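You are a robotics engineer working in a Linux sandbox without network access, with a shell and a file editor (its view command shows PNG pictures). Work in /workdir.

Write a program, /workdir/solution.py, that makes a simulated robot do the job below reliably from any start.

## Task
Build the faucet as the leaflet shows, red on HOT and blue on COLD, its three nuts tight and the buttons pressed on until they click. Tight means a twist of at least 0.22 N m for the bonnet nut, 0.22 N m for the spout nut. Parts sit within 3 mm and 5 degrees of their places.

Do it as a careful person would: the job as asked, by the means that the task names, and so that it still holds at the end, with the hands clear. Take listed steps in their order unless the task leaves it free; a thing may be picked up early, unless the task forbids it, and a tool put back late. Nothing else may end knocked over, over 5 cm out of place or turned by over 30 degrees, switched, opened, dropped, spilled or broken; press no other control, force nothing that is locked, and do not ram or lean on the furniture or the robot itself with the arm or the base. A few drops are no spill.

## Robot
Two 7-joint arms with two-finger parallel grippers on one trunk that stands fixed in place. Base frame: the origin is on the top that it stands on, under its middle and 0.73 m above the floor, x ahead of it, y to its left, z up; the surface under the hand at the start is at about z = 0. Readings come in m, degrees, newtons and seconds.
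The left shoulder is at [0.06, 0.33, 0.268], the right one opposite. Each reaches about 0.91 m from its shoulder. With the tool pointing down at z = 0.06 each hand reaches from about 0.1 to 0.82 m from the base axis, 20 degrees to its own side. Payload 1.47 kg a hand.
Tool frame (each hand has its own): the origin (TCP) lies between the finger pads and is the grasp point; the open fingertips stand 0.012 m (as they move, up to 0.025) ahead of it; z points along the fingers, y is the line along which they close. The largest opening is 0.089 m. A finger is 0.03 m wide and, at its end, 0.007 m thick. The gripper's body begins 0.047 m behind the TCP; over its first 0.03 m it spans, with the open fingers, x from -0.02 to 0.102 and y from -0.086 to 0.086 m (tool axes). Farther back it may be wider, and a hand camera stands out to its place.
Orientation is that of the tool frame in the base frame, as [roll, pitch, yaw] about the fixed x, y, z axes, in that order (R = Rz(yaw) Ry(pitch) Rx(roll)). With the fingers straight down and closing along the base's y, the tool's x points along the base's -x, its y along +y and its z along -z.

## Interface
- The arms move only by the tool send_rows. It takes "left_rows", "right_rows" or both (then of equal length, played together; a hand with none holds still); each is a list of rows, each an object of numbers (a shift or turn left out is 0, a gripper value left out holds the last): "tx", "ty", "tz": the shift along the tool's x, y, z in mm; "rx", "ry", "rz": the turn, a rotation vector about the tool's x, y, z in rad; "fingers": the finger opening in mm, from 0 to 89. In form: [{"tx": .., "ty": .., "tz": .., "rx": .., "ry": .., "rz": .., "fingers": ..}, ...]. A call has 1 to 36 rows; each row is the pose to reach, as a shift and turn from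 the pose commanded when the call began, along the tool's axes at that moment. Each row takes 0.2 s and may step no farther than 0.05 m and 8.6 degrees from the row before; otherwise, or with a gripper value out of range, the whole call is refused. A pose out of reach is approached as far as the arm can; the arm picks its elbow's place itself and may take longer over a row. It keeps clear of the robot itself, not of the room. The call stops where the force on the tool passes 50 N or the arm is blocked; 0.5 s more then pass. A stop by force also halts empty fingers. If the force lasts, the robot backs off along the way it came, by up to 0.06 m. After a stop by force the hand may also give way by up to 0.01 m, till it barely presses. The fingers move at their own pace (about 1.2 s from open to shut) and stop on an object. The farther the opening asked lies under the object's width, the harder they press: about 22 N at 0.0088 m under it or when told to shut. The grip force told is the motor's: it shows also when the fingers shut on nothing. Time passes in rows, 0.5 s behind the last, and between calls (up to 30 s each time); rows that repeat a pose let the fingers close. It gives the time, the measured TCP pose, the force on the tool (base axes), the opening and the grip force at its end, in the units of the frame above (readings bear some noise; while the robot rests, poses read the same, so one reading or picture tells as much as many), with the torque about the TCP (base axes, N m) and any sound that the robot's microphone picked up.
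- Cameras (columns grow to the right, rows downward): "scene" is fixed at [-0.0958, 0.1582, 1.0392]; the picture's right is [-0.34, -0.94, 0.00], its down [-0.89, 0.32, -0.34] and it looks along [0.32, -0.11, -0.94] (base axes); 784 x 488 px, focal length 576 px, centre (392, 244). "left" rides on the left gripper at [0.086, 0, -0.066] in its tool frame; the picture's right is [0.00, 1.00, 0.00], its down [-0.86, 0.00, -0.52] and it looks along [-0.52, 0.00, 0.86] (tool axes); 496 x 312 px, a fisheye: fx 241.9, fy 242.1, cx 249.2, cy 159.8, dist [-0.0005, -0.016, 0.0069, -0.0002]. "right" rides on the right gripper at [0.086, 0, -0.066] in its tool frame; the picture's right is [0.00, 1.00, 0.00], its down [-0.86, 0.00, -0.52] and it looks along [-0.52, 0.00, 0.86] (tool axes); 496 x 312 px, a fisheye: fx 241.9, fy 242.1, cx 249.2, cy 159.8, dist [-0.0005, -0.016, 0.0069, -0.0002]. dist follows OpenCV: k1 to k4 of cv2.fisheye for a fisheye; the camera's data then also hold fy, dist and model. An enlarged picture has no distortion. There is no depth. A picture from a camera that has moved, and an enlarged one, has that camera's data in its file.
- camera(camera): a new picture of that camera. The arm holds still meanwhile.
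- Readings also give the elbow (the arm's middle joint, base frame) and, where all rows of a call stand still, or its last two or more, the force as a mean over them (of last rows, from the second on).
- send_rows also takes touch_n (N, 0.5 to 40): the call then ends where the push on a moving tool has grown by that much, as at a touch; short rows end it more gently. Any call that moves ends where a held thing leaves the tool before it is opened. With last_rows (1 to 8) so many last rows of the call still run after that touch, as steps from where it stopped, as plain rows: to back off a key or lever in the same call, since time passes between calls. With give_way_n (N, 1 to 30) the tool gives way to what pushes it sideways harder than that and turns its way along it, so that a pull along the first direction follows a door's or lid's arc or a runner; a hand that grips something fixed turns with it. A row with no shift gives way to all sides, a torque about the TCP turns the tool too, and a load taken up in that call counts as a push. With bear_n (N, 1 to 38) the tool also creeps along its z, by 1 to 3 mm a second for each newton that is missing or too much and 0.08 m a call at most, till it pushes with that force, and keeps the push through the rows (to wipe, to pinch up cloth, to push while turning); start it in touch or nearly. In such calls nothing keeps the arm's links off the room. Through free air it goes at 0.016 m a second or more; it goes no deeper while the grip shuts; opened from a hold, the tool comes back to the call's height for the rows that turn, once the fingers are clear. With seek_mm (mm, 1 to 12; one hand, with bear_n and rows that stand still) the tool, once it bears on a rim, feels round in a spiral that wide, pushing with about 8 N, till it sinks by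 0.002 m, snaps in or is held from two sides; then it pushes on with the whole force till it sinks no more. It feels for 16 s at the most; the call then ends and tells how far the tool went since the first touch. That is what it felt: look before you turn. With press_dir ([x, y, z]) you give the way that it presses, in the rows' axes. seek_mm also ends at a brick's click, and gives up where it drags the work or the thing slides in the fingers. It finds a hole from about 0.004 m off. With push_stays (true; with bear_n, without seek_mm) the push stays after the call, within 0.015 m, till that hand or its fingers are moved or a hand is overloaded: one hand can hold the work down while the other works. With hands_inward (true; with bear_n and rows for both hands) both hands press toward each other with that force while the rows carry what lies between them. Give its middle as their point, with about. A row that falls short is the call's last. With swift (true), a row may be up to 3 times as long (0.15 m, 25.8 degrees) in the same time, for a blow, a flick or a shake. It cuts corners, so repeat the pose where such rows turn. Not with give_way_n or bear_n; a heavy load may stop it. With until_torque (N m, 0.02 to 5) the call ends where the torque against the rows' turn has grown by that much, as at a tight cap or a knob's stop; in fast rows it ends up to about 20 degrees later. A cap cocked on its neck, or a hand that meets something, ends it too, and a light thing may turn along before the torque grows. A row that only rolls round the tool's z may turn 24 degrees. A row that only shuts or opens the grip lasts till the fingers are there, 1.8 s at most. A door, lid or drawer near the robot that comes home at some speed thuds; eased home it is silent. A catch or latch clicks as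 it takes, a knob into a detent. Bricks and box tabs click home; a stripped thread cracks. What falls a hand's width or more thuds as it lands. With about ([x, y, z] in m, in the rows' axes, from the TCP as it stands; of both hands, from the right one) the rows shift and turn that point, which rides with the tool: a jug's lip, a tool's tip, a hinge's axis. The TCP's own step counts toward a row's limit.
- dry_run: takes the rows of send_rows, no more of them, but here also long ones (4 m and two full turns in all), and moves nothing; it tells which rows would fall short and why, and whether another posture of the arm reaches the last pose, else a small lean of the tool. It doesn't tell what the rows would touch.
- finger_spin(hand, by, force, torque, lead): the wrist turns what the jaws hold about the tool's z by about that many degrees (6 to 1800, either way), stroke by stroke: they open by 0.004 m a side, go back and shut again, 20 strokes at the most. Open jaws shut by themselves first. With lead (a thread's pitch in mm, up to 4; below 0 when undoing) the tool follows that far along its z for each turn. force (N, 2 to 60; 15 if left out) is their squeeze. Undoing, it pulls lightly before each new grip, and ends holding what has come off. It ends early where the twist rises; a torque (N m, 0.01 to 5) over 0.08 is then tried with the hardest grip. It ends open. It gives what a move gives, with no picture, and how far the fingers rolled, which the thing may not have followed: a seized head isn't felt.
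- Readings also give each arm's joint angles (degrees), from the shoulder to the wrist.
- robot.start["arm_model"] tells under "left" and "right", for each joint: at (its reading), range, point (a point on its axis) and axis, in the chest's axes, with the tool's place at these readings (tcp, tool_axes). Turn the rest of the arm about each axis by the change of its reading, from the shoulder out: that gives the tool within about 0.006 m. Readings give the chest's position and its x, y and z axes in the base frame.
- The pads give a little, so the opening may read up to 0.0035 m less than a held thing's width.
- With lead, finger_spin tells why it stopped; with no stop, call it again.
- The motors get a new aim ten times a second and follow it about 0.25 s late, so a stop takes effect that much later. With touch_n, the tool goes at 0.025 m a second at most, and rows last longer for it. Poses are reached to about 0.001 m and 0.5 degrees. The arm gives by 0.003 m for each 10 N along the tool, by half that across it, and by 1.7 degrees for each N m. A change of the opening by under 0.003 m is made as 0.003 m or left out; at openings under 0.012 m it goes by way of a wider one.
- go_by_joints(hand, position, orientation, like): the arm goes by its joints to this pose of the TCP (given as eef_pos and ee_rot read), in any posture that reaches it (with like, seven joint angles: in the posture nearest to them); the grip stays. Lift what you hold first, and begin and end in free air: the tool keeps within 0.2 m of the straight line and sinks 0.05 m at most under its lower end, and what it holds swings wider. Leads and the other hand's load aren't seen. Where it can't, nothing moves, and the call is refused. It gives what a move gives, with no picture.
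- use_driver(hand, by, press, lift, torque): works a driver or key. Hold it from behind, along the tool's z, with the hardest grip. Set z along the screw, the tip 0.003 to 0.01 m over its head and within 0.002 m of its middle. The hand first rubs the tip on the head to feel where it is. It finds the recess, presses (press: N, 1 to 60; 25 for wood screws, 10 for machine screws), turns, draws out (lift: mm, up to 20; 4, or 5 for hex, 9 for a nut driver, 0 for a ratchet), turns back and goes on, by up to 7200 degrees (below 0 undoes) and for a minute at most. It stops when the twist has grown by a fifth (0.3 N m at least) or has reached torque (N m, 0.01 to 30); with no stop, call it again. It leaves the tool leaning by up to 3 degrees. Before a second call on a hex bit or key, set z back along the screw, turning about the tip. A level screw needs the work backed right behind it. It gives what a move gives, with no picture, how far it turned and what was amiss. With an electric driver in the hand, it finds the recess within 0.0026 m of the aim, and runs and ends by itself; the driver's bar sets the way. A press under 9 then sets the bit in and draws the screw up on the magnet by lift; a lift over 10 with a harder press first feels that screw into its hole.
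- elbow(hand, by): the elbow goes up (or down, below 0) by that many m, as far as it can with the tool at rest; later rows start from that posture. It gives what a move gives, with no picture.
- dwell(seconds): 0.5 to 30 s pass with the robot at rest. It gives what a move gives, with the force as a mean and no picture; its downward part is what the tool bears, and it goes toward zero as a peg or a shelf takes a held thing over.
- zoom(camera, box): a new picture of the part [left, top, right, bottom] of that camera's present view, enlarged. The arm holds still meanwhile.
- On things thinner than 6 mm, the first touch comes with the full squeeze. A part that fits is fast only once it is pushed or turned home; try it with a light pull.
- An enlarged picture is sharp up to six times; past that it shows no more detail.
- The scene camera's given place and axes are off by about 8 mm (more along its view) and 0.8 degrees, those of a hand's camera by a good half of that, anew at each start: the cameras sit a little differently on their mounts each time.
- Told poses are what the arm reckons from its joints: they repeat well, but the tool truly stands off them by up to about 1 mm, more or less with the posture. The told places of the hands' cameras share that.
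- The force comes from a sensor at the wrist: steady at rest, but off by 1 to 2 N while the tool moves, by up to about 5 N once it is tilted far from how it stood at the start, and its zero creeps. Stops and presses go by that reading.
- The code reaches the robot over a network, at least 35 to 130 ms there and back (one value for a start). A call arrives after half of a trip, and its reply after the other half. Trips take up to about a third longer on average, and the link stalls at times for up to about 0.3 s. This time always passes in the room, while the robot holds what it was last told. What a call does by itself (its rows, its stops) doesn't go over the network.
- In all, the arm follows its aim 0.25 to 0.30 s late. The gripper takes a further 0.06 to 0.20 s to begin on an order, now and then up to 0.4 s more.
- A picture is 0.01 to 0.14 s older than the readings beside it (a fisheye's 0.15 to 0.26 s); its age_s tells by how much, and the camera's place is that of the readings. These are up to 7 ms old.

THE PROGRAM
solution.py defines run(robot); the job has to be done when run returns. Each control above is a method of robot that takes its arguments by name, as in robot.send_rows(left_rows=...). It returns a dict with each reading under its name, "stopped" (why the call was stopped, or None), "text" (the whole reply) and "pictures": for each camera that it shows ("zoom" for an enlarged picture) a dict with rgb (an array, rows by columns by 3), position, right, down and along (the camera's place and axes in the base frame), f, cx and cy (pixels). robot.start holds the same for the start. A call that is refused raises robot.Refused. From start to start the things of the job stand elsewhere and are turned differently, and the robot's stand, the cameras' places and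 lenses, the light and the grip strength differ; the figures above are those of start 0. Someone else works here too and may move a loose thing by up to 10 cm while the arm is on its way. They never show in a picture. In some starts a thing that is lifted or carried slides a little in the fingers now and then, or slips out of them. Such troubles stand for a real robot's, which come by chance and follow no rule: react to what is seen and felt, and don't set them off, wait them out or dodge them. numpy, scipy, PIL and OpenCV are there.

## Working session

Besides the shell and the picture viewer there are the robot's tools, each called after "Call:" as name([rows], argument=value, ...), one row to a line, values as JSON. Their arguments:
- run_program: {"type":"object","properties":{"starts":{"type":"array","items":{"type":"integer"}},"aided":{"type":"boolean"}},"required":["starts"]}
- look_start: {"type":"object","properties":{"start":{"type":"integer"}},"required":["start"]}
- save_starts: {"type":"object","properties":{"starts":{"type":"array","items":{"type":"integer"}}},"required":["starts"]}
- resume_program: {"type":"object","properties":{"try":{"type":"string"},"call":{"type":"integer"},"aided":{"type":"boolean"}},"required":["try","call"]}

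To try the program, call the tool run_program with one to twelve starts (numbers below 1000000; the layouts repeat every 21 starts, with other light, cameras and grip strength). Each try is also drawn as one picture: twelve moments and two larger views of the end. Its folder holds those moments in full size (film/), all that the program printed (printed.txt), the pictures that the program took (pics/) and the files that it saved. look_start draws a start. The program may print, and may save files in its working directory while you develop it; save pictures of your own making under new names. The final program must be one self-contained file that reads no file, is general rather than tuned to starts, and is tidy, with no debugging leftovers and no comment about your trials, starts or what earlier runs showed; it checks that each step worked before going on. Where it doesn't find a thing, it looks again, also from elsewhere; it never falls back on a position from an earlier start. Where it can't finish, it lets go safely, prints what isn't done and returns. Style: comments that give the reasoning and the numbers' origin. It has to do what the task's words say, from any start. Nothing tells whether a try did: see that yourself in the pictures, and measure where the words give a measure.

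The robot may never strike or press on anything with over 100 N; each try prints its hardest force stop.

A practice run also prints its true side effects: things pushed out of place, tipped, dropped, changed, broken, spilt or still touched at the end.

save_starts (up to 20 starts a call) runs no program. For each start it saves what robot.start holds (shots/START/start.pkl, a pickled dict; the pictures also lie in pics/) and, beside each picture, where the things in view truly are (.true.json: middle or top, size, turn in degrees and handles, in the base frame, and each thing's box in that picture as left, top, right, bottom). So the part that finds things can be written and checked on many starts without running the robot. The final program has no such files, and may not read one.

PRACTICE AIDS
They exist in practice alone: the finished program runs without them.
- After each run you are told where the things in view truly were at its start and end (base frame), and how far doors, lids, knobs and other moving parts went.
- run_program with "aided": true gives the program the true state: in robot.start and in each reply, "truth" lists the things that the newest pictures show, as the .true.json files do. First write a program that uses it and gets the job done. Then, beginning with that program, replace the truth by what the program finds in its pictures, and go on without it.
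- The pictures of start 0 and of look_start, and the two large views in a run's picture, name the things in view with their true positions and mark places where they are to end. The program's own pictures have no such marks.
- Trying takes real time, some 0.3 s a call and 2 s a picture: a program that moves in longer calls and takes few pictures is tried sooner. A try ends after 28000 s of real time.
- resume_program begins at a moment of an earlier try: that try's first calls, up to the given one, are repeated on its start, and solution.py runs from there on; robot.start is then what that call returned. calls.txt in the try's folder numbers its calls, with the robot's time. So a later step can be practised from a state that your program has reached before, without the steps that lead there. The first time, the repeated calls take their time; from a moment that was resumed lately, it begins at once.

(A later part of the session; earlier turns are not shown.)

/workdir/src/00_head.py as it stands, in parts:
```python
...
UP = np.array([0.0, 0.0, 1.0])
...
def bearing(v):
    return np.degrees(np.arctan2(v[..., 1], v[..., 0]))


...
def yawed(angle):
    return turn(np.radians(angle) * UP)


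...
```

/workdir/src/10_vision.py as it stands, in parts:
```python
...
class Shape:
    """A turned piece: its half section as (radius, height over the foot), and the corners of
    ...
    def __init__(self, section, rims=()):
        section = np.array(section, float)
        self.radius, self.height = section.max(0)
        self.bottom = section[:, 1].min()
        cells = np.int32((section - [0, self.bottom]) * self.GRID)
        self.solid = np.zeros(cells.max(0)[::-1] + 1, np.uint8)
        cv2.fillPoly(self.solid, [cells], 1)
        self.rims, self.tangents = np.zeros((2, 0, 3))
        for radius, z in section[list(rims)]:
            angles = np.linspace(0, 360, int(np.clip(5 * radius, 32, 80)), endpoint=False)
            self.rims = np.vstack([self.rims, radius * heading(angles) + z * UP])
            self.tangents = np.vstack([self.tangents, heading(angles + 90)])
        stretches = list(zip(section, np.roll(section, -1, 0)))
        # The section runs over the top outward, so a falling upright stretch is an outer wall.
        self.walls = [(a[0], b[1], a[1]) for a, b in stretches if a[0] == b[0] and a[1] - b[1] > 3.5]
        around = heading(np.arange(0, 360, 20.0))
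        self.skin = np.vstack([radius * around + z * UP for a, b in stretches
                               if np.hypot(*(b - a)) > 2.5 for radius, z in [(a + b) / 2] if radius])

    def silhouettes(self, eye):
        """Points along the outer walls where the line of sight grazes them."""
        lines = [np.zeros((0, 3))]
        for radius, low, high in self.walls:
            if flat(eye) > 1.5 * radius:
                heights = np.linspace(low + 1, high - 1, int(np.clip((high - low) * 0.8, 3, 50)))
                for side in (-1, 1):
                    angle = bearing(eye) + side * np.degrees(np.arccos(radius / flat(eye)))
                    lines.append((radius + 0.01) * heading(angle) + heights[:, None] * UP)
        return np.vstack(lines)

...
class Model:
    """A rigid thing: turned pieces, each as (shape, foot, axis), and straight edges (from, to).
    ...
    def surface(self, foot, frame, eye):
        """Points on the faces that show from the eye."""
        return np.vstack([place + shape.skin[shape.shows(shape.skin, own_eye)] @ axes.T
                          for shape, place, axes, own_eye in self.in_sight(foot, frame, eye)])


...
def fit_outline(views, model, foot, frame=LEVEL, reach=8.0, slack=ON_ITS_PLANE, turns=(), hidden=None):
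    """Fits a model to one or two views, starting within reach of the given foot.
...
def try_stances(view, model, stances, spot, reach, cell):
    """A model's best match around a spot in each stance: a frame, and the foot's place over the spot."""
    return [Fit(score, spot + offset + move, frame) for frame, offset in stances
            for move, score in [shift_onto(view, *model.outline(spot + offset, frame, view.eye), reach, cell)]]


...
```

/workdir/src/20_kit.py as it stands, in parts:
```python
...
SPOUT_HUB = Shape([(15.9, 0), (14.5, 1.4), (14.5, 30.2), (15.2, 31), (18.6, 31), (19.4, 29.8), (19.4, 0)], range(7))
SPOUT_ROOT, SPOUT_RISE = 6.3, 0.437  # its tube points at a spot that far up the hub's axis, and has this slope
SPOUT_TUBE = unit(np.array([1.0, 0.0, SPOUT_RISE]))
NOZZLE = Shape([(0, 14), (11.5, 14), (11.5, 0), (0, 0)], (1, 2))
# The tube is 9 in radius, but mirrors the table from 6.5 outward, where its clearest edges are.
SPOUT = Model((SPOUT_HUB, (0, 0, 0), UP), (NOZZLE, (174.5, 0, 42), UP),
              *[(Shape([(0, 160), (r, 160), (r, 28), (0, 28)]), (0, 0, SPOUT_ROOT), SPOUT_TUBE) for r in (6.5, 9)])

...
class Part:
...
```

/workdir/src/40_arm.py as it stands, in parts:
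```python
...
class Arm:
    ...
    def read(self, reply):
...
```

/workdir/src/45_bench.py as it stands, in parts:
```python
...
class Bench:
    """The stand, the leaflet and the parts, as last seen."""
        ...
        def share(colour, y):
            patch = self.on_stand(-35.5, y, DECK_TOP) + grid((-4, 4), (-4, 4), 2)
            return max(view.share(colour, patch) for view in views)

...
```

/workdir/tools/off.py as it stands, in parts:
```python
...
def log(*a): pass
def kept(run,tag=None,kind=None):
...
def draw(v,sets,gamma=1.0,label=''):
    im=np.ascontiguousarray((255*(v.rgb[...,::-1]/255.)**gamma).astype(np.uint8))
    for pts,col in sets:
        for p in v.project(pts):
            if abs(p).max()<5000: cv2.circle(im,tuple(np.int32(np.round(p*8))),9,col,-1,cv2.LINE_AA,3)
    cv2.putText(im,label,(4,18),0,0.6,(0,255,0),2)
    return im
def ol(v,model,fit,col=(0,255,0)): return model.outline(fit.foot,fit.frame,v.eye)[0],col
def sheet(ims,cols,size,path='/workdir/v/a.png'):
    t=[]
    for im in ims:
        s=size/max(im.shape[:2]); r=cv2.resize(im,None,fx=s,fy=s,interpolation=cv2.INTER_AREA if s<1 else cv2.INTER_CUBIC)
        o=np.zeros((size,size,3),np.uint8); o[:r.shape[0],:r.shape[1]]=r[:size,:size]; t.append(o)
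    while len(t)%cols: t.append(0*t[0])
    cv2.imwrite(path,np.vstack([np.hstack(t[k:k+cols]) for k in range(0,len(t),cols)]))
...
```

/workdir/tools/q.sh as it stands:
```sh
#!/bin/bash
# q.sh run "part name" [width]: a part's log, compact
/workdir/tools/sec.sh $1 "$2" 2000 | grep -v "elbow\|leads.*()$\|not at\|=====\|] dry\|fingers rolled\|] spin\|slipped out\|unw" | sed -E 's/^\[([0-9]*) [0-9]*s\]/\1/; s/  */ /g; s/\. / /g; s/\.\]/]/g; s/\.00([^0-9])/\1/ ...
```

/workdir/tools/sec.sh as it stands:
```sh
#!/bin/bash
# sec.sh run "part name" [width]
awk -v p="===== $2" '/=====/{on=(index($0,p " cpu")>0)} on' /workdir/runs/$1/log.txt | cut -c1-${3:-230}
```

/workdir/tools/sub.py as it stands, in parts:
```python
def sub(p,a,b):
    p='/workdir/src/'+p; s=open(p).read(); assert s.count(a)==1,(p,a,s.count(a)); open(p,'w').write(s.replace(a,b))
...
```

```bash
cd /workdir; grep -n "^\[18[3-9] \|^\[19[0-9] \|^\[200 " runs/045_start121/log.txt | cut -c1-520 | head -14; echo; grep -n "^\[17[3-9] \|^\[18[0-5] " runs/045_start124/log.txt | cut -c1-300; sed -n 172,186p runs/045_start124/calls.txt
```

```text
80:[183 266s] inspect cold seal [ 133.1 -247.8    0. ] 0.82 -> 0.65 [ 126.5 -284.2    6.5] tilt 0.77 (([359.  53.  80.] 73.00 -89.00 0) ([ 126. -285.    7.] 0.00 -52.00 180))
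81:[184 266s] dry right hand would fall short: row 3 (row 3: the arm would meet the robot's body; short by 0.006 m and 0.0 degrees; no clear posture reaches the last pose from here; it does with the tool turned by [-2.0, -13.0, 7.0] degrees about the base axes) [ 14.3 -19.9  15.  161.6   3.2  75.8  -5. ] (([ 175.4 -255.1   90.4] 30.74 -40.00 0.00)) ([ 135.  -279.1   34.5] 30.74 -40.00 0.00)
82:[187 277s] elbow right -58.93 [-38.  -12.8 -18.8 104.7  -4.2  87.6 -86.4]
83:[188 277s] dry left hand would fall short: row 36 (row 36: the arm would meet the robot's body; short by 0.029 m and 0.0 degrees; no clear posture reaches the last pose from here) [-20.6 -15.4 -33.3 104.9  -8.4  88.  -82.5] (([264.4 684.9 373.2] -29.90 0.00 0.00) ([384.1 612.9 344.8] -20.92 0.00 0.00) ([495.  466.7 309.3] -9.69 0.00 0.00) ([536.4 317.5 280.9] -0.70 0.00 0.00) ([514.6 116.3 245.4] 10.53 0.00 0.00) ([435.4 -34.  217. ] 19.51 0.00 0.00) ([ 267.3 -178.   181.5] 30.74 0.00 0.00) ([ 267.3 -178.   153.
84:[189 277s] dry left hand would fall short: row 36 (row 36: the arm would meet the robot's body; short by 0.035 m and 0.0 degrees; no clear posture reaches the last pose from here) [-20.6 -15.4 -33.3 104.9  -8.4  88.  -82.5] (([264.4 684.9 372.6] -29.90 0.00 0.00) ([407.6 609.8 333.7] -49.79 0.00 0.00) ([520.2 476.1 294.9] -69.69 0.00 0.00) ([572.1 335.7 263.8] -85.60 0.00 0.00) ([573.7 137.  254.3] -105.49 0.00 0.00) ([536.9  16.4 201.6] -117.43 0.00 0.00) ([ 412.3 -164.8  162.8] -137.32 0.00 0.00) ([ 303.1 -250
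85:[190 277s] dry left hand would fall short: row 36 (row 36: the arm would meet the robot's body; short by 0.024 m and 0.0 degrees; no clear posture reaches the last pose from here) [-20.6 -15.4 -33.3 104.9  -8.4  88.  -82.5] (([264.4 684.9 372.8] -29.90 0.00 0.00) ([384.8 613.3 342.7] -47.58 0.00 0.00) ([496.8 466.7 305. ] -69.69 0.00 0.00) ([538.8 316.7 274.8] -87.37 0.00 0.00) ([517.2 113.9 237.1] -109.47 0.00 0.00) ([437.5 -37.9 207. ] -127.15 0.00 0.00) ([ 267.7 -183.4  169.3] -149.26 0.00 0.00) ([ 241.8 -205
86:[190 277s] unwind right [-38.  -12.8 -18.8 104.7  -4.2  87.6 -86.4]
87:[192 282s] unwound [ 15.  -38.3  11.2 124.4   7.   93.2  -6.5]
88:[193 283s] elbow right 53.10 [ 15.  -38.3  11.3 124.3   7.   93.2  -6.5]
89:[194 283s] dry right hand would fall short: row 14 (row 14: the arm would meet the robot's body; short by 0.008 m and 0.0 degrees; no clear posture reaches the last pose from here; it does with the tool turned by [-2.0, -13.0, 7.0] degrees about the base axes) [ 15.  -38.3  11.3 124.3   7.   93.2  -6.5] (([ 294.1 -182.9  350.5] 30.79 -6.58 -0.08) ([ 289.6 -208.   234. ] 30.75 -33.32 -0.02) ([ 213.  -241.4  152. ] 30.74 -40.00 0.00) ([ 175.4 -255.1   90.4] 30.74 -40.00 0.00)) ([ 135.  -279.1   34.5] 30.74 -40.00 
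90:[197 290s] elbow right -68.32 [-22.5 -14.7 -31.7 104.8  -7.8  88.  -83. ]
91:[198 290s] dry left hand would fall short: row 36 (row 36: the arm would meet the robot's body; short by 0.029 m and 0.0 degrees; no clear posture reaches the last pose from here) [-20.6 -15.4 -33.3 104.9  -8.4  88.  -82.5] (([264.4 684.9 373.2] -29.90 0.00 0.00) ([384.1 612.9 344.8] -20.92 0.00 0.00) ([495.  466.7 309.3] -9.69 0.00 0.00) ([536.4 317.5 280.9] -0.70 0.00 0.00) ([514.6 116.3 245.4] 10.53 0.00 0.00) ([435.4 -34.  217. ] 19.51 0.00 0.00) ([ 267.3 -178.   181.5] 30.74 0.00 0.00) ([ 267.3 -178.   153.
92:[199 290s] dry left hand would fall short: row 36 (row 36: the arm would meet the robot's body; short by 0.035 m and 0.0 degrees; no clear posture reaches the last pose from here) [-20.6 -15.4 -33.3 104.9  -8.4  88.  -82.5] (([264.4 684.9 372.6] -29.90 0.00 0.00) ([407.6 609.8 333.7] -49.79 0.00 0.00) ([520.2 476.1 294.9] -69.69 0.00 0.00) ([572.1 335.7 263.8] -85.60 0.00 0.00) ([573.7 137.  254.3] -105.49 0.00 0.00) ([536.9  16.4 201.6] -117.43 0.00 0.00) ([ 412.3 -164.8  162.8] -137.32 0.00 0.00) ([ 303.1 -250
93:[200 290s] dry left hand would fall short: row 36 (row 36: the arm would meet the robot's body; short by 0.024 m and 0.0 degrees; no clear posture reaches the last pose from here) [-20.6 -15.4 -33.3 104.9  -8.4  88.  -82.5] (([264.4 684.9 372.8] -29.90 0.00 0.00) ([384.8 613.3 342.7] -47.58 0.00 0.00) ([496.8 466.7 305. ] -69.69 0.00 0.00) ([538.8 316.7 274.8] -87.37 0.00 0.00) ([517.2 113.9 237.1] -109.47 0.00 0.00) ([437.5 -37.9 207. ] -127.15 0.00 0.00) ([ 267.7 -183.4  169.3] -149.26 0.00 0.00) ([ 241.8 -205

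79:[173 248s] gripped cold seal 15.20 27.90 [0.8 0.5 1.8]
80:[177 261s]    reply (stopped in row 35 (right hand): the force on the tool passed its limit at 50 N (the readings are from after the stop))
81:[177 261s] short [ -0.6   0.7 -10. ] [-32.5   0.8  -3.1 149.8  25.   60.6  20.7]
82:[177 261s] PRINT Trouble with the cold seal: stopped in row 35 (right hand): the force on the tool passed its limit at 50 N (the readings are from after the stop); the commanded pose is now the measured one
83:[177 261s] ===== cold seal cpu 134.98
84:[180 264s] short [-3.2  2.8 -6.1] [-32.6   2.3  -3.5 149.2  26.   60.3  19.9]
85:[181 265s] short [-3.   3.3 -5.7] [-32.5   2.3  -3.8 149.3  26.2  60.1  19.2]
86:[181 265s] PRINT Trouble with the cold seal: the arm fell short of its goal
87:[181 265s] ===== cold seal cpu 135.85
88:[184 270s]    reply (stopped in row 4 (right hand): the force on the tool passed its limit at 58 N (the readings are from after the stop))
89:[184 270s] short [-2.6  3.4 -8.7] [-32.7   2.9  -4.2 148.2  26.1  62.2  19.2]
90:[184 270s] PRINT Trouble with the cold seal: stopped in row 4 (right hand): the force on the tool passed its limit at 58 N (the readings are from after the stop); the commanded pose is now the measured one
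91:[184 270s] ===== cold seal cpu 136.75
172 246.0 s send_rows
173 247.8 s send_rows
174 249.6 s send_rows
175 252.7 s dry_run
176 253.0 s dry_run
177 260.8 s send_rows
178 262.3 s dry_run
179 262.6 s dry_run
180 264.1 s send_rows
181 265.3 s send_rows
182 268.1 s dry_run
183 268.4 s dry_run
184 269.9 s send_rows
185 272.1 s dry_run
186 272.3 s dry_run
```

View /workdir/runs/045_start124/film.png

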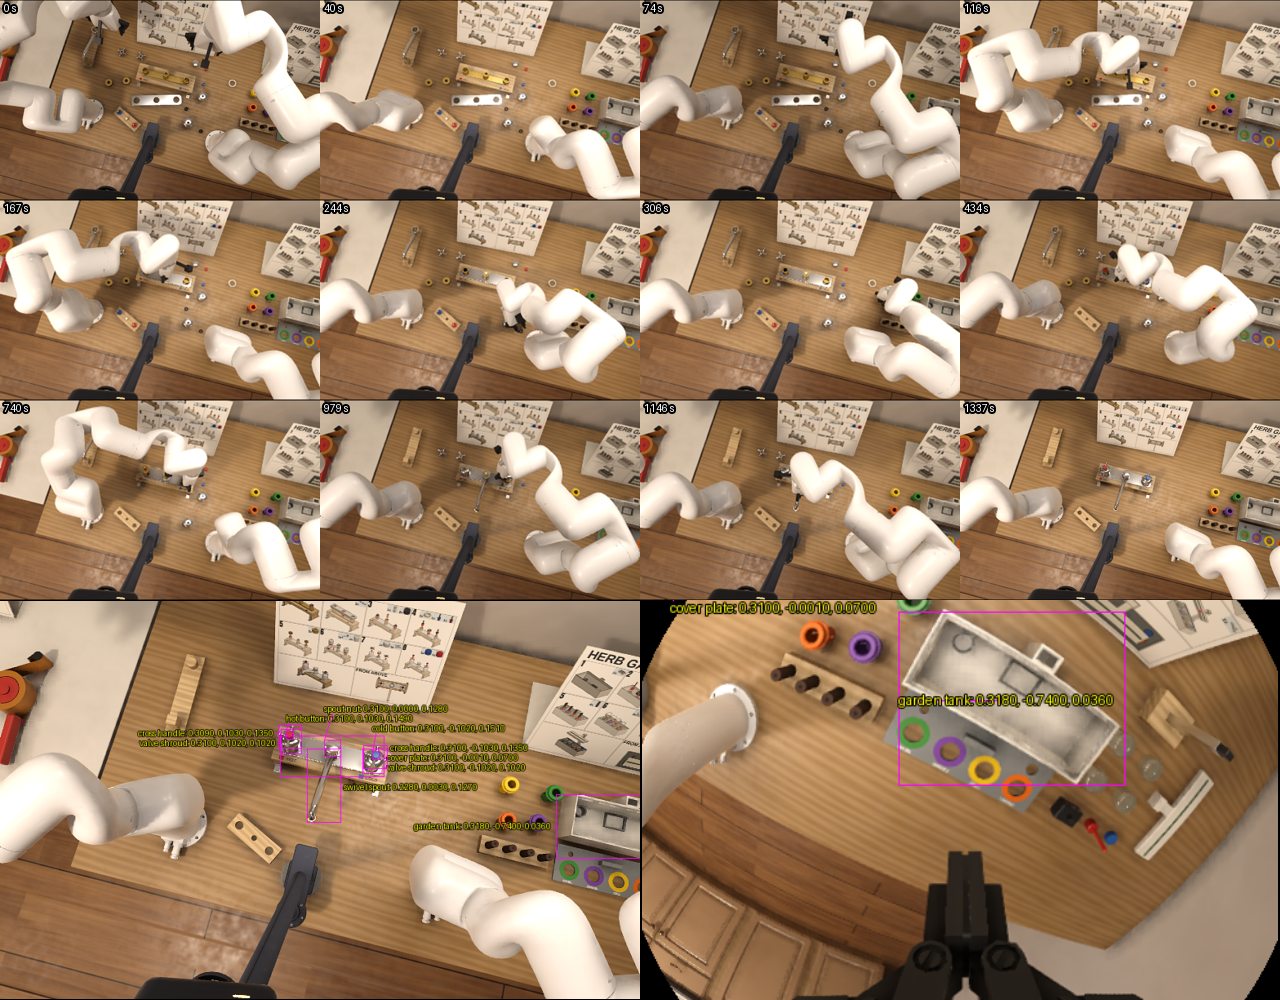

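```bash
cd /workdir; for s in 115 119 124; do echo "--- $s"; grep "found spout" runs/045_start$s/log.txt | head -1; tools/q.sh 045_start$s "spout" 190 | grep -v "leads\|spout nut" | head -32; done
```

```text
--- 115
[104 126s] found spout chrome (0.63 0.48 0.00 0.00)
359 plan left ([294 408 165] 3.69 -8 0) end 0 pitch 8 3
362 look 0.59 [365 410 14] off [0.4 -2.9 -0.2] yaw -171 -176
364 met [3.2 0.3 18] [-0.4 0.5 -1.2]
365 PRINT Trouble with the: the fingers met something on their way to it
374 inspect [283 397 0] 0.57 -> 0.50 [282 403 58] tilt 3.37 (([282 405 56] 14 -86 0))
383 inspect [282 403 13] 0.54 -> 0.56 [284 403 67] tilt 7.67 (([282 405 56] 14 -86 0))
385 plan left ([252 476 162] 34 -2.46 -39) end None pitch 43 9
388 look 0.41 [360 411 15] off [-0.6 1.1 0.2] yaw 173 -174
391 gripped 17 27 [-1.7 -0.7 3.3]
398 set down [511 315 17] [-0.5 -0.8 8.9] [-2.5 1.6 -1.1]
409 inspect [474 399 0] 0.59 -> 0.57 [461 391 25] tilt 13 (([462 390 25] -40 -152 14))
418 inspect [461 391 0.3] 0.57 -> 0.53 [464 392 25] tilt 14 (([462 390 25] -40 -152 14))
419 plan left ([446 418 139] -62 14 0) end 0 pitch 0 4
422 look 0.43 [504 310 4.5] off [0.9 -0.1 -0.2] yaw 114 117
425 gripped 17 28 [-1.3 0.9 -0.5]
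429 in hand 0.55 shift [-0.4 -6 0.4] gap 17 TRUE shift [0.2 0.2 -2.3] tilt 13
431 lowered [0.5 0.6 125] force [-0.6 0.8 -3.2] (2.20 0.40 0.20) TRUE shift [1.2 7.1 -1.7] tilt 11
432 reply (the left tool went since the first touch: [-0.0022, 0.0011, -0.0168] stopped in row 2 (left hand): it sank and bears again, or is held from two sides)
432 sought [5.1 5.1 118] force [-1.1 0.3 -2.6]
434 lowered [5.1 4.6 118] force [-1.2 0.4 -2.9] (4.08 9.20 2.18) TRUE shift [0.7 6.7 -2.2] tilt 16
435 reply (the left tool went since the first touch: [-0.0122, -0.0006, -0.0406] stopped in row 2 (left hand): it sank and bears again, or is held from two sides)
435 sought [-3 8.1 90] force [-0.3 -0.9 -2.7]
437 lowered [-3.5 8.1 113] force [-0.5 0.4 -2.8] (7.09 17 2.42) TRUE shift [1.1 6.4 -2.5] tilt 34
438 on post 0.43 [0.2 0.1 0.2] best (0.51 [309 1.2 89]) yaw -177 (([217 -10 130] 37 -84 34))
439 PRINT Trouble with the: it does not go onto its post
444 set down [495 -403 2] [-0.6 0.2 -1.8] [-1.1 0.4 0.5]
455 inspect [449 -324 0] 0.57 -> 0.64 [440 -329 25] tilt 13 (([441 -332 25] -39 -149 14))
460 plan right ([423 -303 139] -58 14 -0) end 0 pitch 0 6
463 look 0.52 [487 -407 4.6] off [-0 -0.1 -0.1] yaw 121 121
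466 gripped 17 27 [-1.9 0.2 2.9]
469 reply (stopped in row 9 (right hand): the held thing left the tool)
469 DROPPED [472 -236 129] ([403 -183 186] -37 0.50 0)
--- 119
[106 122s] found spout chrome (0.48 0.46 0.29 0.28 0.00)
291 plan right ([407 -569 174] 99 0 0) end 0 pitch 0 5
294 look 0.48 [399 -489 14] off [6.1 -4.3 0.2] yaw -84 -80
295 plan right ([408 -574 174] 95 0 0) end 0 pitch 0 5
298 look 0.47 [398 -489 14] off [-1.2 -0.1 0] yaw -83 -84
300 met [0.8 -0 15] [0.3 0.1 0.6]
301 PRINT Trouble with the: the fingers met something on their way to it
310 inspect [407 -572 0] 0.40 -> 0.37 [399 -680 20] tilt 96 (([220 459 56] 14 -65 0))
313 inspect [407 -572 0] 0.39 -> 0.22 [313 -548 24] tilt 14 (([220 459 56] 14 -65 0))
322 inspect [399 -680 0.1] 0.40 -> 0.41 [399 -602 28] tilt 46 (([220 459 56] 14 -65 0))
325 inspect [399 -680 0.1] 0.35 -> 0.42 [414 -768 91] tilt 21 (([220 459 56] 14 -65 0))
386 inspect [218 457 14] 0.54 -> 0.38 [218 463 28] tilt 13 (([220 459 56] 14 -65 0))
389 inspect [218 457 14] 0.26 -> 0.40 [220 457 25] tilt 13 (([220 459 56] 14 -65 0))
399 inspect [220 457 0.4] 0.47 -> 0.45 [222 460 30] tilt 13 (([220 459 56] 14 -65 0))
400 plan left ([235 468 133] 25 -10 -0.55) end 0 pitch 24 10
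403 look 0.58 [299 497 10] off [-5.7 -2 0.1] yaw -154 -154
404 plan left ([229 466 133] 25 -10 -0.55) end 0 pitch 24 10
407 look 0.54 [301 497 10] off [2.1 0.3 0.2] yaw -153 -154
410 gripped 16 27 [-0.5 0.8 0.6]
414 in hand 0.34 shift [-4 -0.1 0.5] gap 16 TRUE shift [-3.7 1.2 -25] tilt 14
416 lowered [2.3 0.3 103] force [1.2 0.7 -3.9] (2.16 -22 0.19) TRUE shift [-4.2 1.5 -24] tilt 10
417 on post 0.77 [-0.4 0.9 1] best (0.77 [360 52 86]) yaw -177 (([284 47 166] 108 -89 10))
423 pressed 1.28 [-0.1 0.1 2.9]
--- 124
[108 129s] found spout chrome (0.60 0.37 0.35 0.06 0.00)
359 plan left ([395 419 174] 4.13 0 0) end 0 pitch 0 4
362 look 0.50 [480 425 14] off [0 0.2 -0.1] yaw -170 -175
364 met [-0.2 0.6 24] [0.5 0.9 0.6]
365 PRINT Trouble with the: the fingers met something on their way to it
374 inspect [398 412 0] 0.58 -> 0.65 [397 423 37] tilt 14 (([398 423 56] 14 -88 0))
375 plan left ([365 425 151] 0.74 14 -1.37) end 0 pitch 0 3
378 look 0.50 [487 425 18] off [-2 1.7 -0.1] yaw -178 -179
381 gripped 17 28 [0.2 1.7 2.5]
385 in hand 0.35 shift [0.7 0.1 1.6] gap 17 TRUE shift [6.4 -1.5 -17] tilt 15
387 lowered [2.1 0.5 105] force [0.4 0.9 -2.3] (2 2.40 0.10) TRUE shift [5.3 -0.3 -17] tilt 8
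388 on post 0.62 [0.1 0.2 0.7] best (0.62 [310 -0.7 85]) yaw -177 (([232 -3 161] 106 -89 8))
396 pressed 2.02 [-0.4 -0.1 3.1]
```

```bash
cd /workdir; tools/q.sh 045_start123 "hot handle" 190 | head -40; tools/q.sh 045_start118 "hot bonnet nut" 150 | head -12;  tools/q.sh 045_start124 "cold bonnet nut" 150 | head -12
```

```text
398 plan left ([281 224 106] -27 -8 -0) end 0 pitch 8 23
401 look 0.68 [274 229 -0.2] off [2.1 0.1 -0.2] yaw 18 17
404 gripped 43 26 [-0.9 -0.4 0.2]
408 in hand 0.54 shift [-0.7 0.4 0.2] gap 43 TRUE shift [1 0.7 0] tilt 0
410 lowered [-1 1 138] force [-0.2 -0.8 0.7] (-44 -8.20 0.10) TRUE shift [-0.3 0.3 -5.7] tilt 14
411 reply (the left tool went since the first touch: [0.0003, -0.0014, -0.0056])
411 sought [-0.7 -0.3 132] force [0 -3.1 8.6]
413 lowered [-1.1 -1.8 129] force [-3.4 -3.7 15] (-44 -7.80 -0.99) TRUE shift [-3.3 0 -14] tilt 23
414 reply (the left tool went since the first touch: [-0.0053, -0.0038, -0.0038] stopped in row 2 (left hand): the held thing left the tool)
414 DROPPED [304 97 125] ([303 97 152] -44 -7.30 1.19)
418 reply (heard: thud)
419 on post 0.05 [1.8 1 -4] best yaw 18 (([365 193 8] 0 -49 0) ([286 270 8] -1 -101 1))
429 inspect [309 102 77] 0.26 -> 0.21 [343 103 125] tilt 26 (([365 193 8] 0 -49 0) ([286 270 8] 0 -101 0))
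434 leads left (200 105) ((0.50 [284 270 0]) (0.50 [284 270 0]) (0.51 [284 270 0]) (0.22 [289 254 0]) (0.46 [286 274 0]) (0.20 [297 258 0]) (0.14 [57 249 0]) (0.14 [268 117 70]) )
448 inspect [284 270 0] 0.63 -> 0.68 [283 270 8.1] tilt 1.90 (([365 193 8] 0 -49 0) ([286 270 8] 0 -101 0))
453 plan left ([289 261 106] -56 -8 -0) end 0 pitch 8 25
456 look 0.65 [285 270 -0.2] off [1.4 0.2 -0.2] yaw 77 78
459 gripped 43 27 [-0.7 -0.4 -0.3]
463 in hand 0.54 shift [-0.3 -0.2 -0.8] gap 43 TRUE shift [0.1 0.6 -1] tilt 0
465 lowered [-0.8 1 138] force [-0.9 -0.3 1.6] (-45 -8.30 -0.30) TRUE shift [-0.5 0.5 -5.9] tilt 14
466 reply (the left tool went since the first touch: [-0.0014, 0.0008, -0.0019] stopped in row 2 (left hand): it sank and bears again, or is held from two sides)
466 sought [-2.3 1.4 136] force [-1.5 0.1 1.4]
468 lowered [-2.4 1.5 136] force [-1.1 -0.1 1.7] (-45 -8 -0.79) TRUE shift [1.6 0.6 -7.2] tilt 13
469 reply (the left tool went since the first touch: [0.0004, -0.0012, -0.0013] stopped in row 2 (left hand): it sank and bears again, or is held from two sides)
469 sought [-2 0.6 135] force [-0.7 0 2.1]
471 lowered [-1.9 0.6 134] force [-1.1 0 2] (-45 -8.80 -0.69) TRUE shift [0.4 0.3 -7.4] tilt 10
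475 on post 0.30 [0.1 0.3 0.2] best (0.30 [310 102 127]) yaw 89 (([365 193 8] 0 -49 0) ([310 102 135] 127 -83 0))
475 PRINT Trouble with the: it is not on its post
478 on post 0.32 [0 0.5 -0.1] best (0.32 [309 103 126]) yaw 89 (([365 193 8] 0 -49 0) ([310 102 135] 127 -83 0))
487 inspect [309 102 77] 0.29 -> 0.22 [310 30 133] tilt 35 (([365 193 8] 0 -49 0) ([310 102 135] 127 -83 0))
490 inspect [309 102 77] 0.29 -> 0.22 [283 68 129] tilt 163 (([365 193 8] 0 -49 0) ([310 102 135] 127 -83 0))
494 leads left (200 105) ()
499 leads left (335 230) ()
504 leads left (470 110) ()
512 leads right (200 105) ((0.12 [57 239 0]) )
525 leads left (40 130) ((0.13 [-14 323 -0]) (0.12 [-15 323 -0]) (0.10 [-89 -86 -0]) )
530 leads left (470 330) ()
538 leads right (335 230) ((0.11 [278 -142 0]))
543 leads right (40 130) ((0.11 [-7 -366 -0]) (0.11 [-6.8 -367 0]) (0.11 [106 -496 0]) (0.11 [106 -496 0]) (0.13 [-3.5 -388 0]) (0.14 [-22 -383 -0]) (0.10 [-24 -365 -0]) (0.11 [-5.8 -356 -0]
548 leads right (470 330) ()
245 plan left ([300 216 105] 45 0 0) end 0 pitch 0 43
248 look 0.83 [301 217 0.4] off [1.5 1.2 0.4] yaw 0 0.00
251 gripped 0 20 [0.4 0.1 -0.6]
253 PRINT Trouble with the: the fingers did not close on it
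270 leads left (335 230) ((0.88 [304 280 0]) (0.57 [313 276 0]) (0.40 [307 292 0]) (0.30 [293 279 0]) (0.29 [312 267 0]) (0.45 [318 277 0]) (0.14 [199
278 short [-2.5 2.8 1.6] [31 44 33 88 -6.9 43 -60]
285 inspect [304 280 0] 0.87 -> 0.82 [305 280 8.5] tilt 1.14 (([301 153 9] 0 -98 0) ([305 282 9] 0 -83 0))
291 plan left ([305 280 105] -15 0 0) end 0 pitch 0 38
294 look 0.77 [304 281 0.2] off [-0.1 1.3 0.2] yaw -0.06 -0.06
297 gripped 38 27 [0.5 0.2 -0.7]
301 in hand 0.57 shift [-0 0.4 0.1] gap 38 TRUE shift [0.7 -0.1 -0.5] tilt 0
303 lowered [-0.6 0.2 106] force [1.1 0.5 -0.8] (-45 -0.70 -1) TRUE shift [1 0.3 0.2] tilt 0
307 plan left ([259 270 105] -15 -24 -0) end 0 pitch 24 13
310 look 0.80 [227 283 0.3] off [2.6 2.9 0.3] yaw 0 0.00
313 gripped 0 22 [0.4 0.5 0.8]
315 PRINT Trouble with the: the fingers did not close on it
329 inspect [227 283 0] 0.32 -> 0.80 [254 233 8.3] tilt 0 (([310 102 109] 101 -119 0) ([254 233 9] 0 -82 0))
336 plan left ([262 225 107] -44 -8 -0) end 0 pitch 8 21
339 look 0.84 [254 232 0.5] off [-0.6 -0.8 0.5] yaw 0.86 0.86
342 gripped 38 27 [0.3 0.5 0.8]
347 in hand 0.63 shift [-0.1 -0.3 -0.3] gap 38 TRUE shift [-1.5 -0.7 -0.1] tilt 0
349 lowered [-0.1 0.5 106] force [1.1 0.2 -0.9] (-75 -8 -0.20) TRUE shift [-0.5 -0.2 0.3] tilt 0
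358 on post 0.57 [-0.2 -0.4 0.1] best (0.57 [309 -103 101]) yaw -30 (([310 102 109] 101 -119 0) ([310 -102 109] 101 -137 0))
```

```bash
cd /workdir
cat > tools/t60.py <<'E'
exec(open('/workdir/tools/off.py').read())
import re
def true_spout(run):
    txt=open('/workdir/runs/%s/log.txt'%run).read()
    return txt
ims=[]
for run in ['045_start115','045_start124','045_start119','045_start114','045_start116','045_start117']:
    K=kept(run,'look','spout'); name,k,v,(foot,frame)=K[0]
    part=Part('spout'); part.foot,part.frame=foot,frame
    b=Bench()
    angles=np.linspace(-12,12,2*int(part.extent/10)+3)
    fits=try_stances(v,SPOUT,[(yawed(a)@frame,0*UP) for a in angles],foot,12,0.5)
    rough=max(fits,key=by_score)
    fit=fit_outline([v],SPOUT,rough.foot,rough.frame,2,turns=[UP])
    _print(name,bearing(frame[:,0]),bearing(fit.frame[:,0]),fit.score,' '.join('%d'%(100*f.score) for f in fits))
    ims.append(draw(v,[ol(v,SPOUT,fit)],label=name))
sheet(ims,3,496)
E
python3 tools/t60.py
```

```text
045s115:362 -176.30722097664358 -171.10768624580462 0.705454874481472 48 50 55 56 57 54 54 54 55 59 61 59 55 54 58 59 58 65 60 57 50 47 46 44 50
045s124:362 -175.86718663770975 -170.8799798032528 0.7047818687250664 44 48 49 51 54 49 51 48 52 58 57 53 50 51 54 55 56 60 55 53 49 46 44 43 50
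045s119:294 -80.32406923294374 -84.40486004896482 0.497772987461632 35 36 33 33 34 36 37 42 44 43 39 37 32 34 37 39 38 38 35 34 33 33 35 36 36
045s114:361 -169.00869307887334 -169.0459428550606 0.7199368645561298 52 47 45 48 54 55 56 55 54 51 54 59 63 57 53 55 56 56 55 57 54 51 54 50 49
045s116:298 164.01789802608894 162.01464029268652 0.7176118090857593 50 51 52 57 59 58 60 59 60 64 67 58 52 50 53 56 56 57 54 51 50 50 48 45 46
045s117:367 -168.664013128668 -169.75241147670175 0.6901667150284672 47 49 54 55 59 59 57 53 52 56 58 62 57 53 52 53 55 56 57 56 53 51 48 44 44
```

View /workdir/v/a.png

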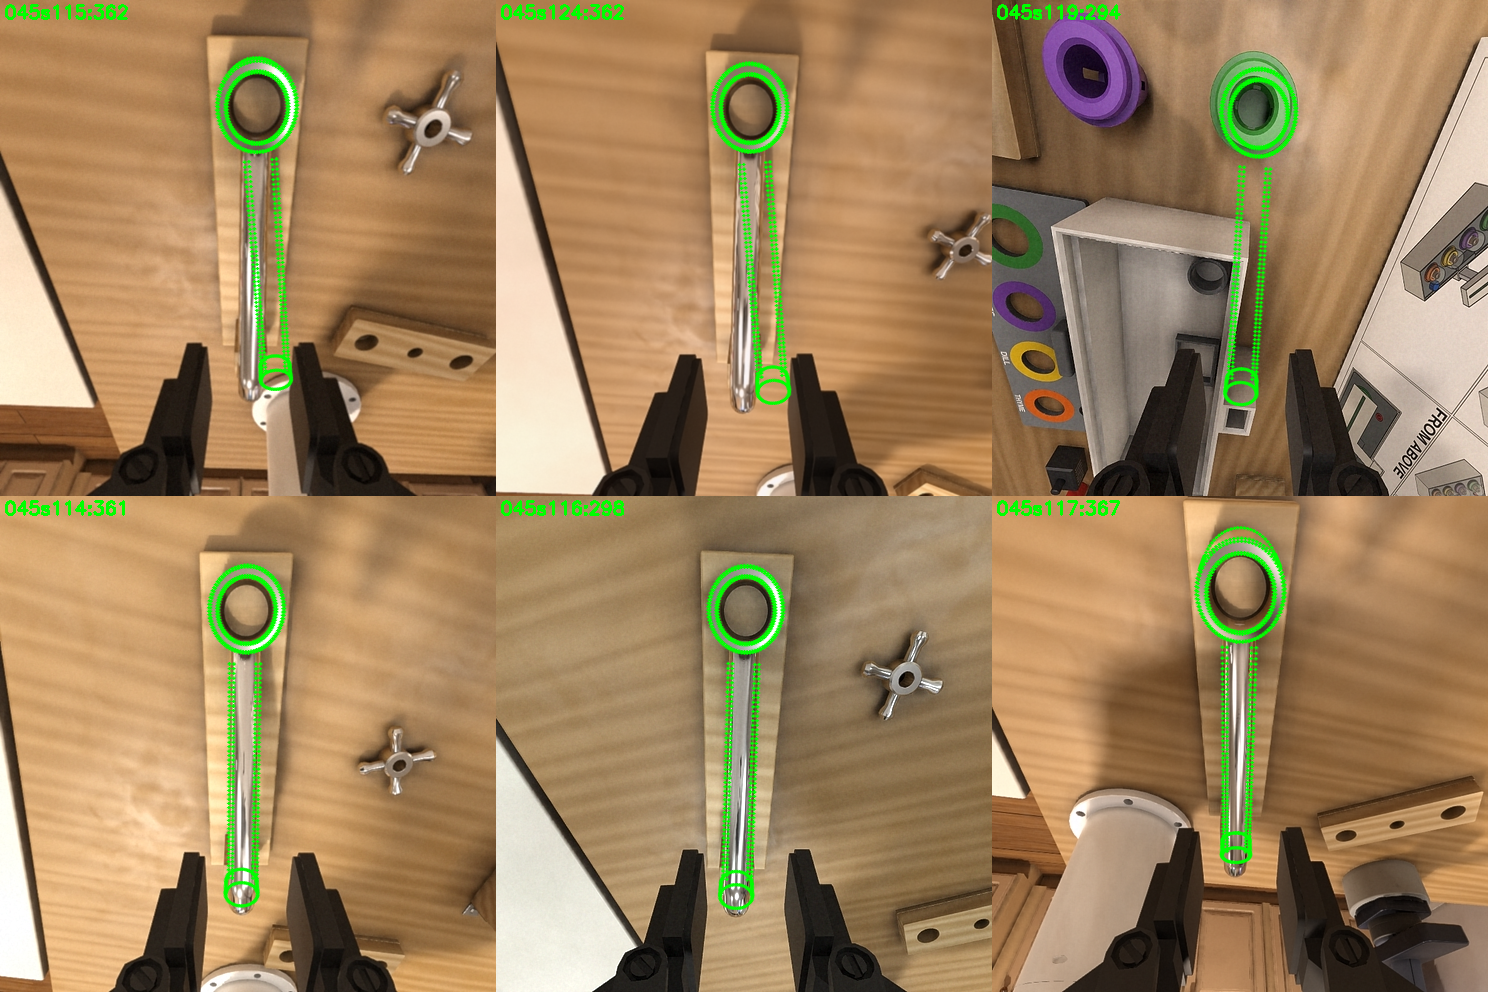

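```bash
cd /workdir; cat > tools/t61.py <<'E'
exec(open('/workdir/tools/off.py').read())
def spout_model(radii):
    return Model((SPOUT_HUB, (0, 0, 0), UP), (NOZZLE, (174.5, 0, 42), UP),
              *[(Shape([(0, 160), (r, 160), (r, 28), (0, 28)]), (0, 0, SPOUT_ROOT), SPOUT_TUBE) for r in radii])
K=[k for r in ('035','036','039','040','041','045') for k in kept(r,'look','spout') if abs(k[3][0][2]-14.5)<0.6 and k[3][1][2,2]>0.999]
_print(len(K))
line=SPOUT_ROOT*UP+np.linspace(30,165,28)[:,None]*SPOUT_TUBE
M={r:spout_model(r) for r in [(6.5,9),(2,6.5),(2,4.5,7),(1.2,3.6,6,8.5)]}
for name,k,v,(foot,frame) in K:
    hub=fit_outline([v],SPOUT.hub(),foot,frame,12)
    angles=np.arange(-12,12.1,0.5); out=[]
    grey=np.array([v.share('chrome',hub.foot+np.vstack([line+[0,y,0] for y in (-4,-2,0,2,4)])@(yawed(a)@frame).T) for a in angles])
    a0=angles[ndimage.uniform_filter1d(grey,3).argmax()]
    for r,m in M.items():
        s=np.array([try_stances(v,m,[(yawed(a)@frame,0*UP)],foot,12,0.5)[0].score for a in angles])
        near=abs(angles-a0)<2.1
        out.append('%5.1f %2d/%2d'%(angles[s.argmax()]-a0,100*s[near].max(),100*s[abs(angles-a0)>3].max()))
    _print(name,'hub %.2f'%hub.score,'grey %.2f at %4.1f, else %.2f'%(grey.max(),a0,grey[abs(angles-a0)>4].max()),' | '.join(out))
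    v.fields={}
E
python3 tools/t61.py
```

```text
30
035s29:270 hub 0.86 grey 0.54 at -4.0, else 0.45   1.5 53/50 |   0.0 55/51 |   0.5 53/49 |   1.5 52/47
035s5:268 hub 0.84 grey 0.46 at -4.5, else 0.43   2.0 55/50 |   0.5 51/49 |   0.5 49/47 |   2.0 48/46
035s6:304 hub 0.85 grey 0.46 at -4.5, else 0.39   1.5 55/50 |   1.0 52/49 |   1.5 49/47 |   1.5 47/45
036s1:751 hub 0.80 grey 0.46 at -4.5, else 0.39   2.5 48/45 |   2.0 45/44 |   1.0 43/43 |   2.5 41/40
036s2:556 hub 0.88 grey 0.54 at -2.5, else 0.43   1.5 55/53 |   1.0 55/54 |   1.0 53/53 |   1.0 52/50
036s3:637 hub 0.78 grey 0.46 at -4.0, else 0.43   2.0 51/47 |   1.0 48/45 |   1.0 46/43 |   2.0 44/42
036s4:626 hub 0.84 grey 0.57 at -2.0, else 0.41   1.0 55/49 |   0.0 54/51 |   0.0 53/50 |   1.5 51/48
039s49:293 hub 0.86 grey 0.46 at -1.0, else 0.36   1.0 53/49 |   0.5 51/48 |   0.5 48/46 |   0.5 46/44
039s52:290 hub 0.85 grey 0.50 at -1.5, else 0.40   1.5 53/50 |   0.0 53/50 |   0.5 51/48 |   2.0 48/48
040s47:659 hub 0.84 grey 0.43 at -2.0, else 0.41   1.5 52/49 |   2.5 49/47 |   2.5 46/46 |   1.5 45/44
040s50:556 hub 0.82 grey 0.50 at -1.0, else 0.36   1.0 52/48 |   0.0 51/49 |   2.0 50/48 |   1.0 49/46
040s54:620 hub 0.81 grey 0.61 at  0.0, else 0.44   1.0 55/53 |   2.0 58/54 |   0.5 56/54 |   1.5 55/52
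040s57:1014 hub 0.78 grey 0.46 at -1.5, else 0.41   1.5 48/45 |   2.5 46/43 |   3.0 44/43 |   1.5 43/40
041s106:320 hub 0.90 grey 1.00 at  0.5, else 0.54   0.0 61/59 |  -0.5 62/58 |  -0.5 63/56 |   0.0 61/55
041s107:309 hub 0.76 grey 0.09 at  6.5, else 0.05 -16.5 43/44 |  -2.0 43/42 |  -2.0 39/39 | -16.5 37/37
041s108:332 hub 0.91 grey 1.00 at  0.5, else 0.50   0.5 63/61 |   0.5 64/62 |   1.0 64/59 |   0.5 64/58
041s109:300 hub 0.87 grey 1.00 at -0.5, else 0.51   0.5 64/61 |   0.5 65/60 |   0.5 65/58 |   0.5 65/57
041s110:341 hub 0.92 grey 1.00 at -0.5, else 0.49   0.5 67/61 |   0.0 62/60 |   0.0 64/58 |   0.5 65/56
041s111:292 hub 0.89 grey 1.00 at -0.5, else 0.51   0.0 66/62 |   0.0 62/59 |   0.0 64/57 |   0.5 65/57
041s112:298 hub 0.91 grey 1.00 at  0.0, else 0.51   0.5 64/62 |   0.5 65/62 |  -0.5 66/59 |   0.5 66/58
045s114:361 hub 0.91 grey 1.00 at -0.5, else 0.51   0.0 64/57 |   0.5 60/60 |   1.0 63/58 |   0.0 63/56
045s115:362 hub 0.87 grey 1.00 at -1.5, else 0.53   6.5 62/65 |  -2.0 63/61 |  -1.0 65/59 |  -0.5 65/58
045s116:298 hub 0.92 grey 1.00 at -2.5, else 0.49   0.5 67/60 |   0.0 64/62 |   0.0 64/60 |   0.0 65/58
045s117:367 hub 0.84 grey 1.00 at -2.0, else 0.57   1.5 62/59 |   1.5 65/59 |   1.5 65/59 |   1.5 66/57
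045s118:363 hub 0.86 grey 1.00 at -1.5, else 0.55  -7.0 61/61 |   1.5 62/58 |   1.5 64/56 |   1.0 63/56
045s119:294 hub 0.62 grey 0.79 at -11.0, else 0.76   7.0 36/44 |   7.0 39/42 |   7.0 37/40 |   7.0 33/39
045s119:298 hub 0.62 grey 0.75 at -6.5, else 0.73   7.0 35/41 |   7.0 34/39 |   7.0 31/36 |   7.0 30/36
045s122:289 hub 0.90 grey 1.00 at -1.5, else 0.49   0.5 62/60 |   0.5 64/60 |   0.5 65/58 |   1.0 64/56
045s123:314 hub 0.92 grey 1.00 at -1.5, else 0.53   0.0 63/61 |   1.5 61/59 |  -0.5 61/56 |   0.0 62/56
045s124:362 hub 0.86 grey 1.00 at -2.5, else 0.51   7.5 59/60 |  -0.5 57/57 |  -0.5 58/54 |   0.0 59/53
```

```bash
cd /workdir; cat tools/t33.py; cat tools/t57.py | head -30; cat tools/sub.py
```

```text
"""identify() on all kept pairs, with the bench as it was"""
exec(open('/workdir/tools/why.py').read().split("if __name__")[0])
def log(*a): pass
def upgraded(job):
    b=job.bench
    def up(L): return [t if len(t)==9 else list(t[:3])+[-np.inf]+list(t[3:]) for t in L]
    b.leaflet,b.holders=up(b.leaflet),up(b.holders); return job
def job_at(key):
    d='%s_start%s'%(key[:3],key[4:].split(':')[0]); c=int(key.split(':')[1])
    n=max(k for k in (int(f.split('_')[-1][:-4]) for f in glob.glob('/workdir/runs/%s/state_*.pkl'%d)) if k<=c)
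    return upgraded(job_of(d,n))
def pairs(run):
    K=kept(run,'pair')
    for a,c in zip(K[::2],K[1::2]):
        job=job_at(a[0]); part=part_of(job,a[1]); part.foot=None
        yield a[0],job.bench,part,[a[2],c[2]],a[3][0],a[3][1]
if sys.argv[0].endswith('t33.py'):
  rows={}
  for run in sys.argv[1].split(','):
    for key,b,part,views,spot,T in pairs(run):
        if len(sys.argv)>2 and not any(w in part.name for w in sys.argv[2].split(',')): continue
        f=b.identify(part,views,spot); mid=f.foot+f.frame@(part.centre if part.kind_name!='spout' else [83,0,41.5])
        t=min(T,key=lambda t:flat(t[0]-spot)) if T else None
        if t is None: s='?%.2f/%d'%(f.score,angle_between(f.frame[:,2],UP))
        elif flat(t[0]-spot)>25 or abs(t[0][2]-spot[2])>70: s='x%.2f'%f.score+(key[3:] if f.score>.4 else '')
        else: s='%s %.2f e%.0f t%d/%d'%(key[3:],f.score,np.linalg.norm(mid-t[0]),round(angle_between(f.frame[:,2],UP)),t[3])
        rows.setdefault(part.kind_name,[]).append(s)
  for k,v in rows.items(): _print(k,' | '.join(v))
"""survey: spout yaw by all views"""
exec(open('/workdir/tools/why.py').read().split("if __name__")[0])
for run in sorted(glob.glob('/workdir/runs/041_*')):
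    run=run.split('/')[-1]; job=job_of(run,min(int(f.split('_')[-1][:-4]) for f in glob.glob('/workdir/runs/%s/state_*.pkl'%run)))
    V=[v for vs in job.first_views.values() for v in vs]; p=part_of(job,'spout'); t=time.time()
    yaws=np.arange(0,360,3); S=np.array([support(V,SPOUT.limbs(),Fit(0,p.foot,yawed(y)),5) for y in yaws])
    k=S.argmax(); far=abs(wrap(yaws-yaws[k]))>20
    _print(run,'survey yaw %.0f'%p.yaw,'best %d %.2f'%(yaws[k],S[k]),'next %d %.2f'%(yaws[far][S[far].argmax()],S[far].max()),'%.0fs'%(time.time()-t),[l[-24:].strip() for l in open('/workdir/runs/%s/log.txt'%run) if 'found spout chrome' in l or 'found spout ' in l][:1])
def sub(p,a,b):
    p='/workdir/src/'+p; s=open(p).read(); assert s.count(a)==1,(p,a,s.count(a)); open(p,'w').write(s.replace(a,b))
def cut(p,start,end,b):
    "replace from start up to (not including) end"
    p='/workdir/src/'+p; s=open(p).read(); assert s.count(start)==1,(p,start,s.count(start)); i=s.index(start); j=s.index(end,i+1) if end else len(s)
    open(p,'w').write(s[:i]+b+s[j:])
```

```bash
cd /workdir; (python3 tools/t33.py 036,040,045 spout > /tmp/t33_before.txt 2>&1 &); sleep 3; python3 - <<'E'
exec(open('tools/sub.py').read())
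sub('10_vision.py','''        self.skin = np.vstack([radius * around + z * UP for a, b in stretches
                               if np.hypot(*(b - a)) > 2.5 for radius, z in [(a + b) / 2] if radius])''',
'''        self.skin = np.vstack([radius * around + z * UP for a, b in stretches if np.hypot(*(b - a)) > 2.5
                               for radius, z in np.linspace(a, b, int(np.hypot(*(b - a)) / 50) * 3 + 3)[1:-1] if radius])''')
sub('10_vision.py',"int(np.clip((high - low) * 0.8, 3, 50))","int(np.clip((high - low) * 0.8, 3, 30))")
sub('20_kit.py','''# The tube is 9 in radius, but mirrors the table from 6.5 outward, where its clearest edges are.''',
'''# The tube is 9 in radius, but what it mirrors makes clearer edges all across it.''')
sub('20_kit.py','for r in (6.5, 9)])','for r in (1.5, 4, 6.5, 9)])')
E
cat > tools/t62.py <<'E'
exec(open('/workdir/tools/off.py').read())
K=[k for r in ('041','045') for k in kept(r,'look','spout')]
for name,k,v,(foot,frame) in K:
    hub=fit_outline([v],SPOUT.hub(),foot,frame,12)
    angles=np.arange(-12,12.1,1.0)
    fits=try_stances(v,SPOUT,[(yawed(a)@frame,0*UP) for a in angles],foot,12,0.5)
    grey=np.array([v.share('chrome',SPOUT.surface(f.foot,f.frame,v.eye)) for f in fits]); s=np.array([f.score for f in fits])
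    _print(name,'edge best %d %.2f'%(angles[s.argmax()],s.max()),'grey',' '.join('%d'%(100*g) for g in grey[::2]), 'at best %.2f'%grey[s.argmax()])
    v.fields={}
E
python3 tools/t62.py
```

```text
041s106:320 edge best 1 0.60 grey 12 16 22 33 53 73 87 80 62 36 25 18 14 at best 0.86
041s107:309 edge best -10 0.42 grey 5 5 5 5 5 5 5 5 7 8 10 8 10 at best 0.05
041s107:338 edge best 2 0.51 grey 14 18 21 31 41 70 83 83 72 53 37 25 29 at best 0.84
041s108:332 edge best 1 0.64 grey 14 20 25 33 52 74 88 82 56 37 23 19 16 at best 0.87
041s109:300 edge best 0 0.64 grey 15 19 25 34 57 77 86 78 52 30 22 14 9 at best 0.86
041s110:341 edge best 0 0.64 grey 15 19 28 39 62 81 87 77 51 32 21 17 16 at best 0.87
041s111:292 edge best 0 0.63 grey 18 21 28 43 62 78 88 76 56 32 23 17 13 at best 0.88
041s112:298 edge best 0 0.62 grey 13 17 23 35 54 75 85 77 54 33 19 14 12 at best 0.86
045s114:361 edge best 0 0.61 grey 22 30 39 48 64 80 88 75 55 33 23 17 15 at best 0.88
045s115:362 edge best -2 0.63 grey 19 23 35 52 73 85 83 62 38 23 17 12 10 at best 0.86
045s115:388 edge best -12 0.42 grey 74 81 79 75 70 51 41 31 26 18 14 12 10 at best 0.75
045s115:422 edge best -1 0.57 grey 12 14 19 29 45 72 82 76 55 35 25 20 18 at best 0.82
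045s115:463 edge best 0 0.71 grey 12 15 26 37 54 75 77 66 43 30 20 15 15 at best 0.78
045s115:497 edge best -2 0.70 grey 22 23 29 41 54 76 84 80 59 37 21 18 16 at best 0.77
045s116:298 edge best -2 0.64 grey 24 28 43 60 80 87 77 50 30 19 14 13 15 at best 0.88
045s117:367 edge best -1 0.63 grey 14 21 32 46 73 86 83 66 39 24 18 13 9 at best 0.87
045s118:363 edge best -1 0.61 grey 17 25 36 53 73 86 84 69 43 31 19 16 14 at best 0.87
045s119:294 edge best -4 0.42 grey 81 76 52 32 42 51 19 0 2 1 4 8 9 at best 0.42
045s119:298 edge best 1 0.39 grey 68 78 74 75 50 56 35 45 31 5 0 2 4 at best 0.37
045s119:403 edge best 0 0.57 grey 24 27 33 43 62 83 91 86 68 47 31 25 19 at best 0.91
045s119:407 edge best 1 0.56 grey 12 35 36 41 56 74 82 74 59 37 24 18 13 at best 0.80
045s122:289 edge best -1 0.62 grey 16 21 33 44 70 83 81 61 39 23 18 14 13 at best 0.86
045s123:314 edge best -1 0.61 grey 17 22 33 52 73 85 79 61 36 25 17 14 12 at best 0.86
045s124:362 edge best 5 0.58 grey 22 31 46 67 84 87 73 49 30 20 15 14 12 at best 0.25
045s124:378 edge best 1 0.50 grey 14 18 23 34 48 83 86 86 86 51 37 26 33 at best 0.90
```

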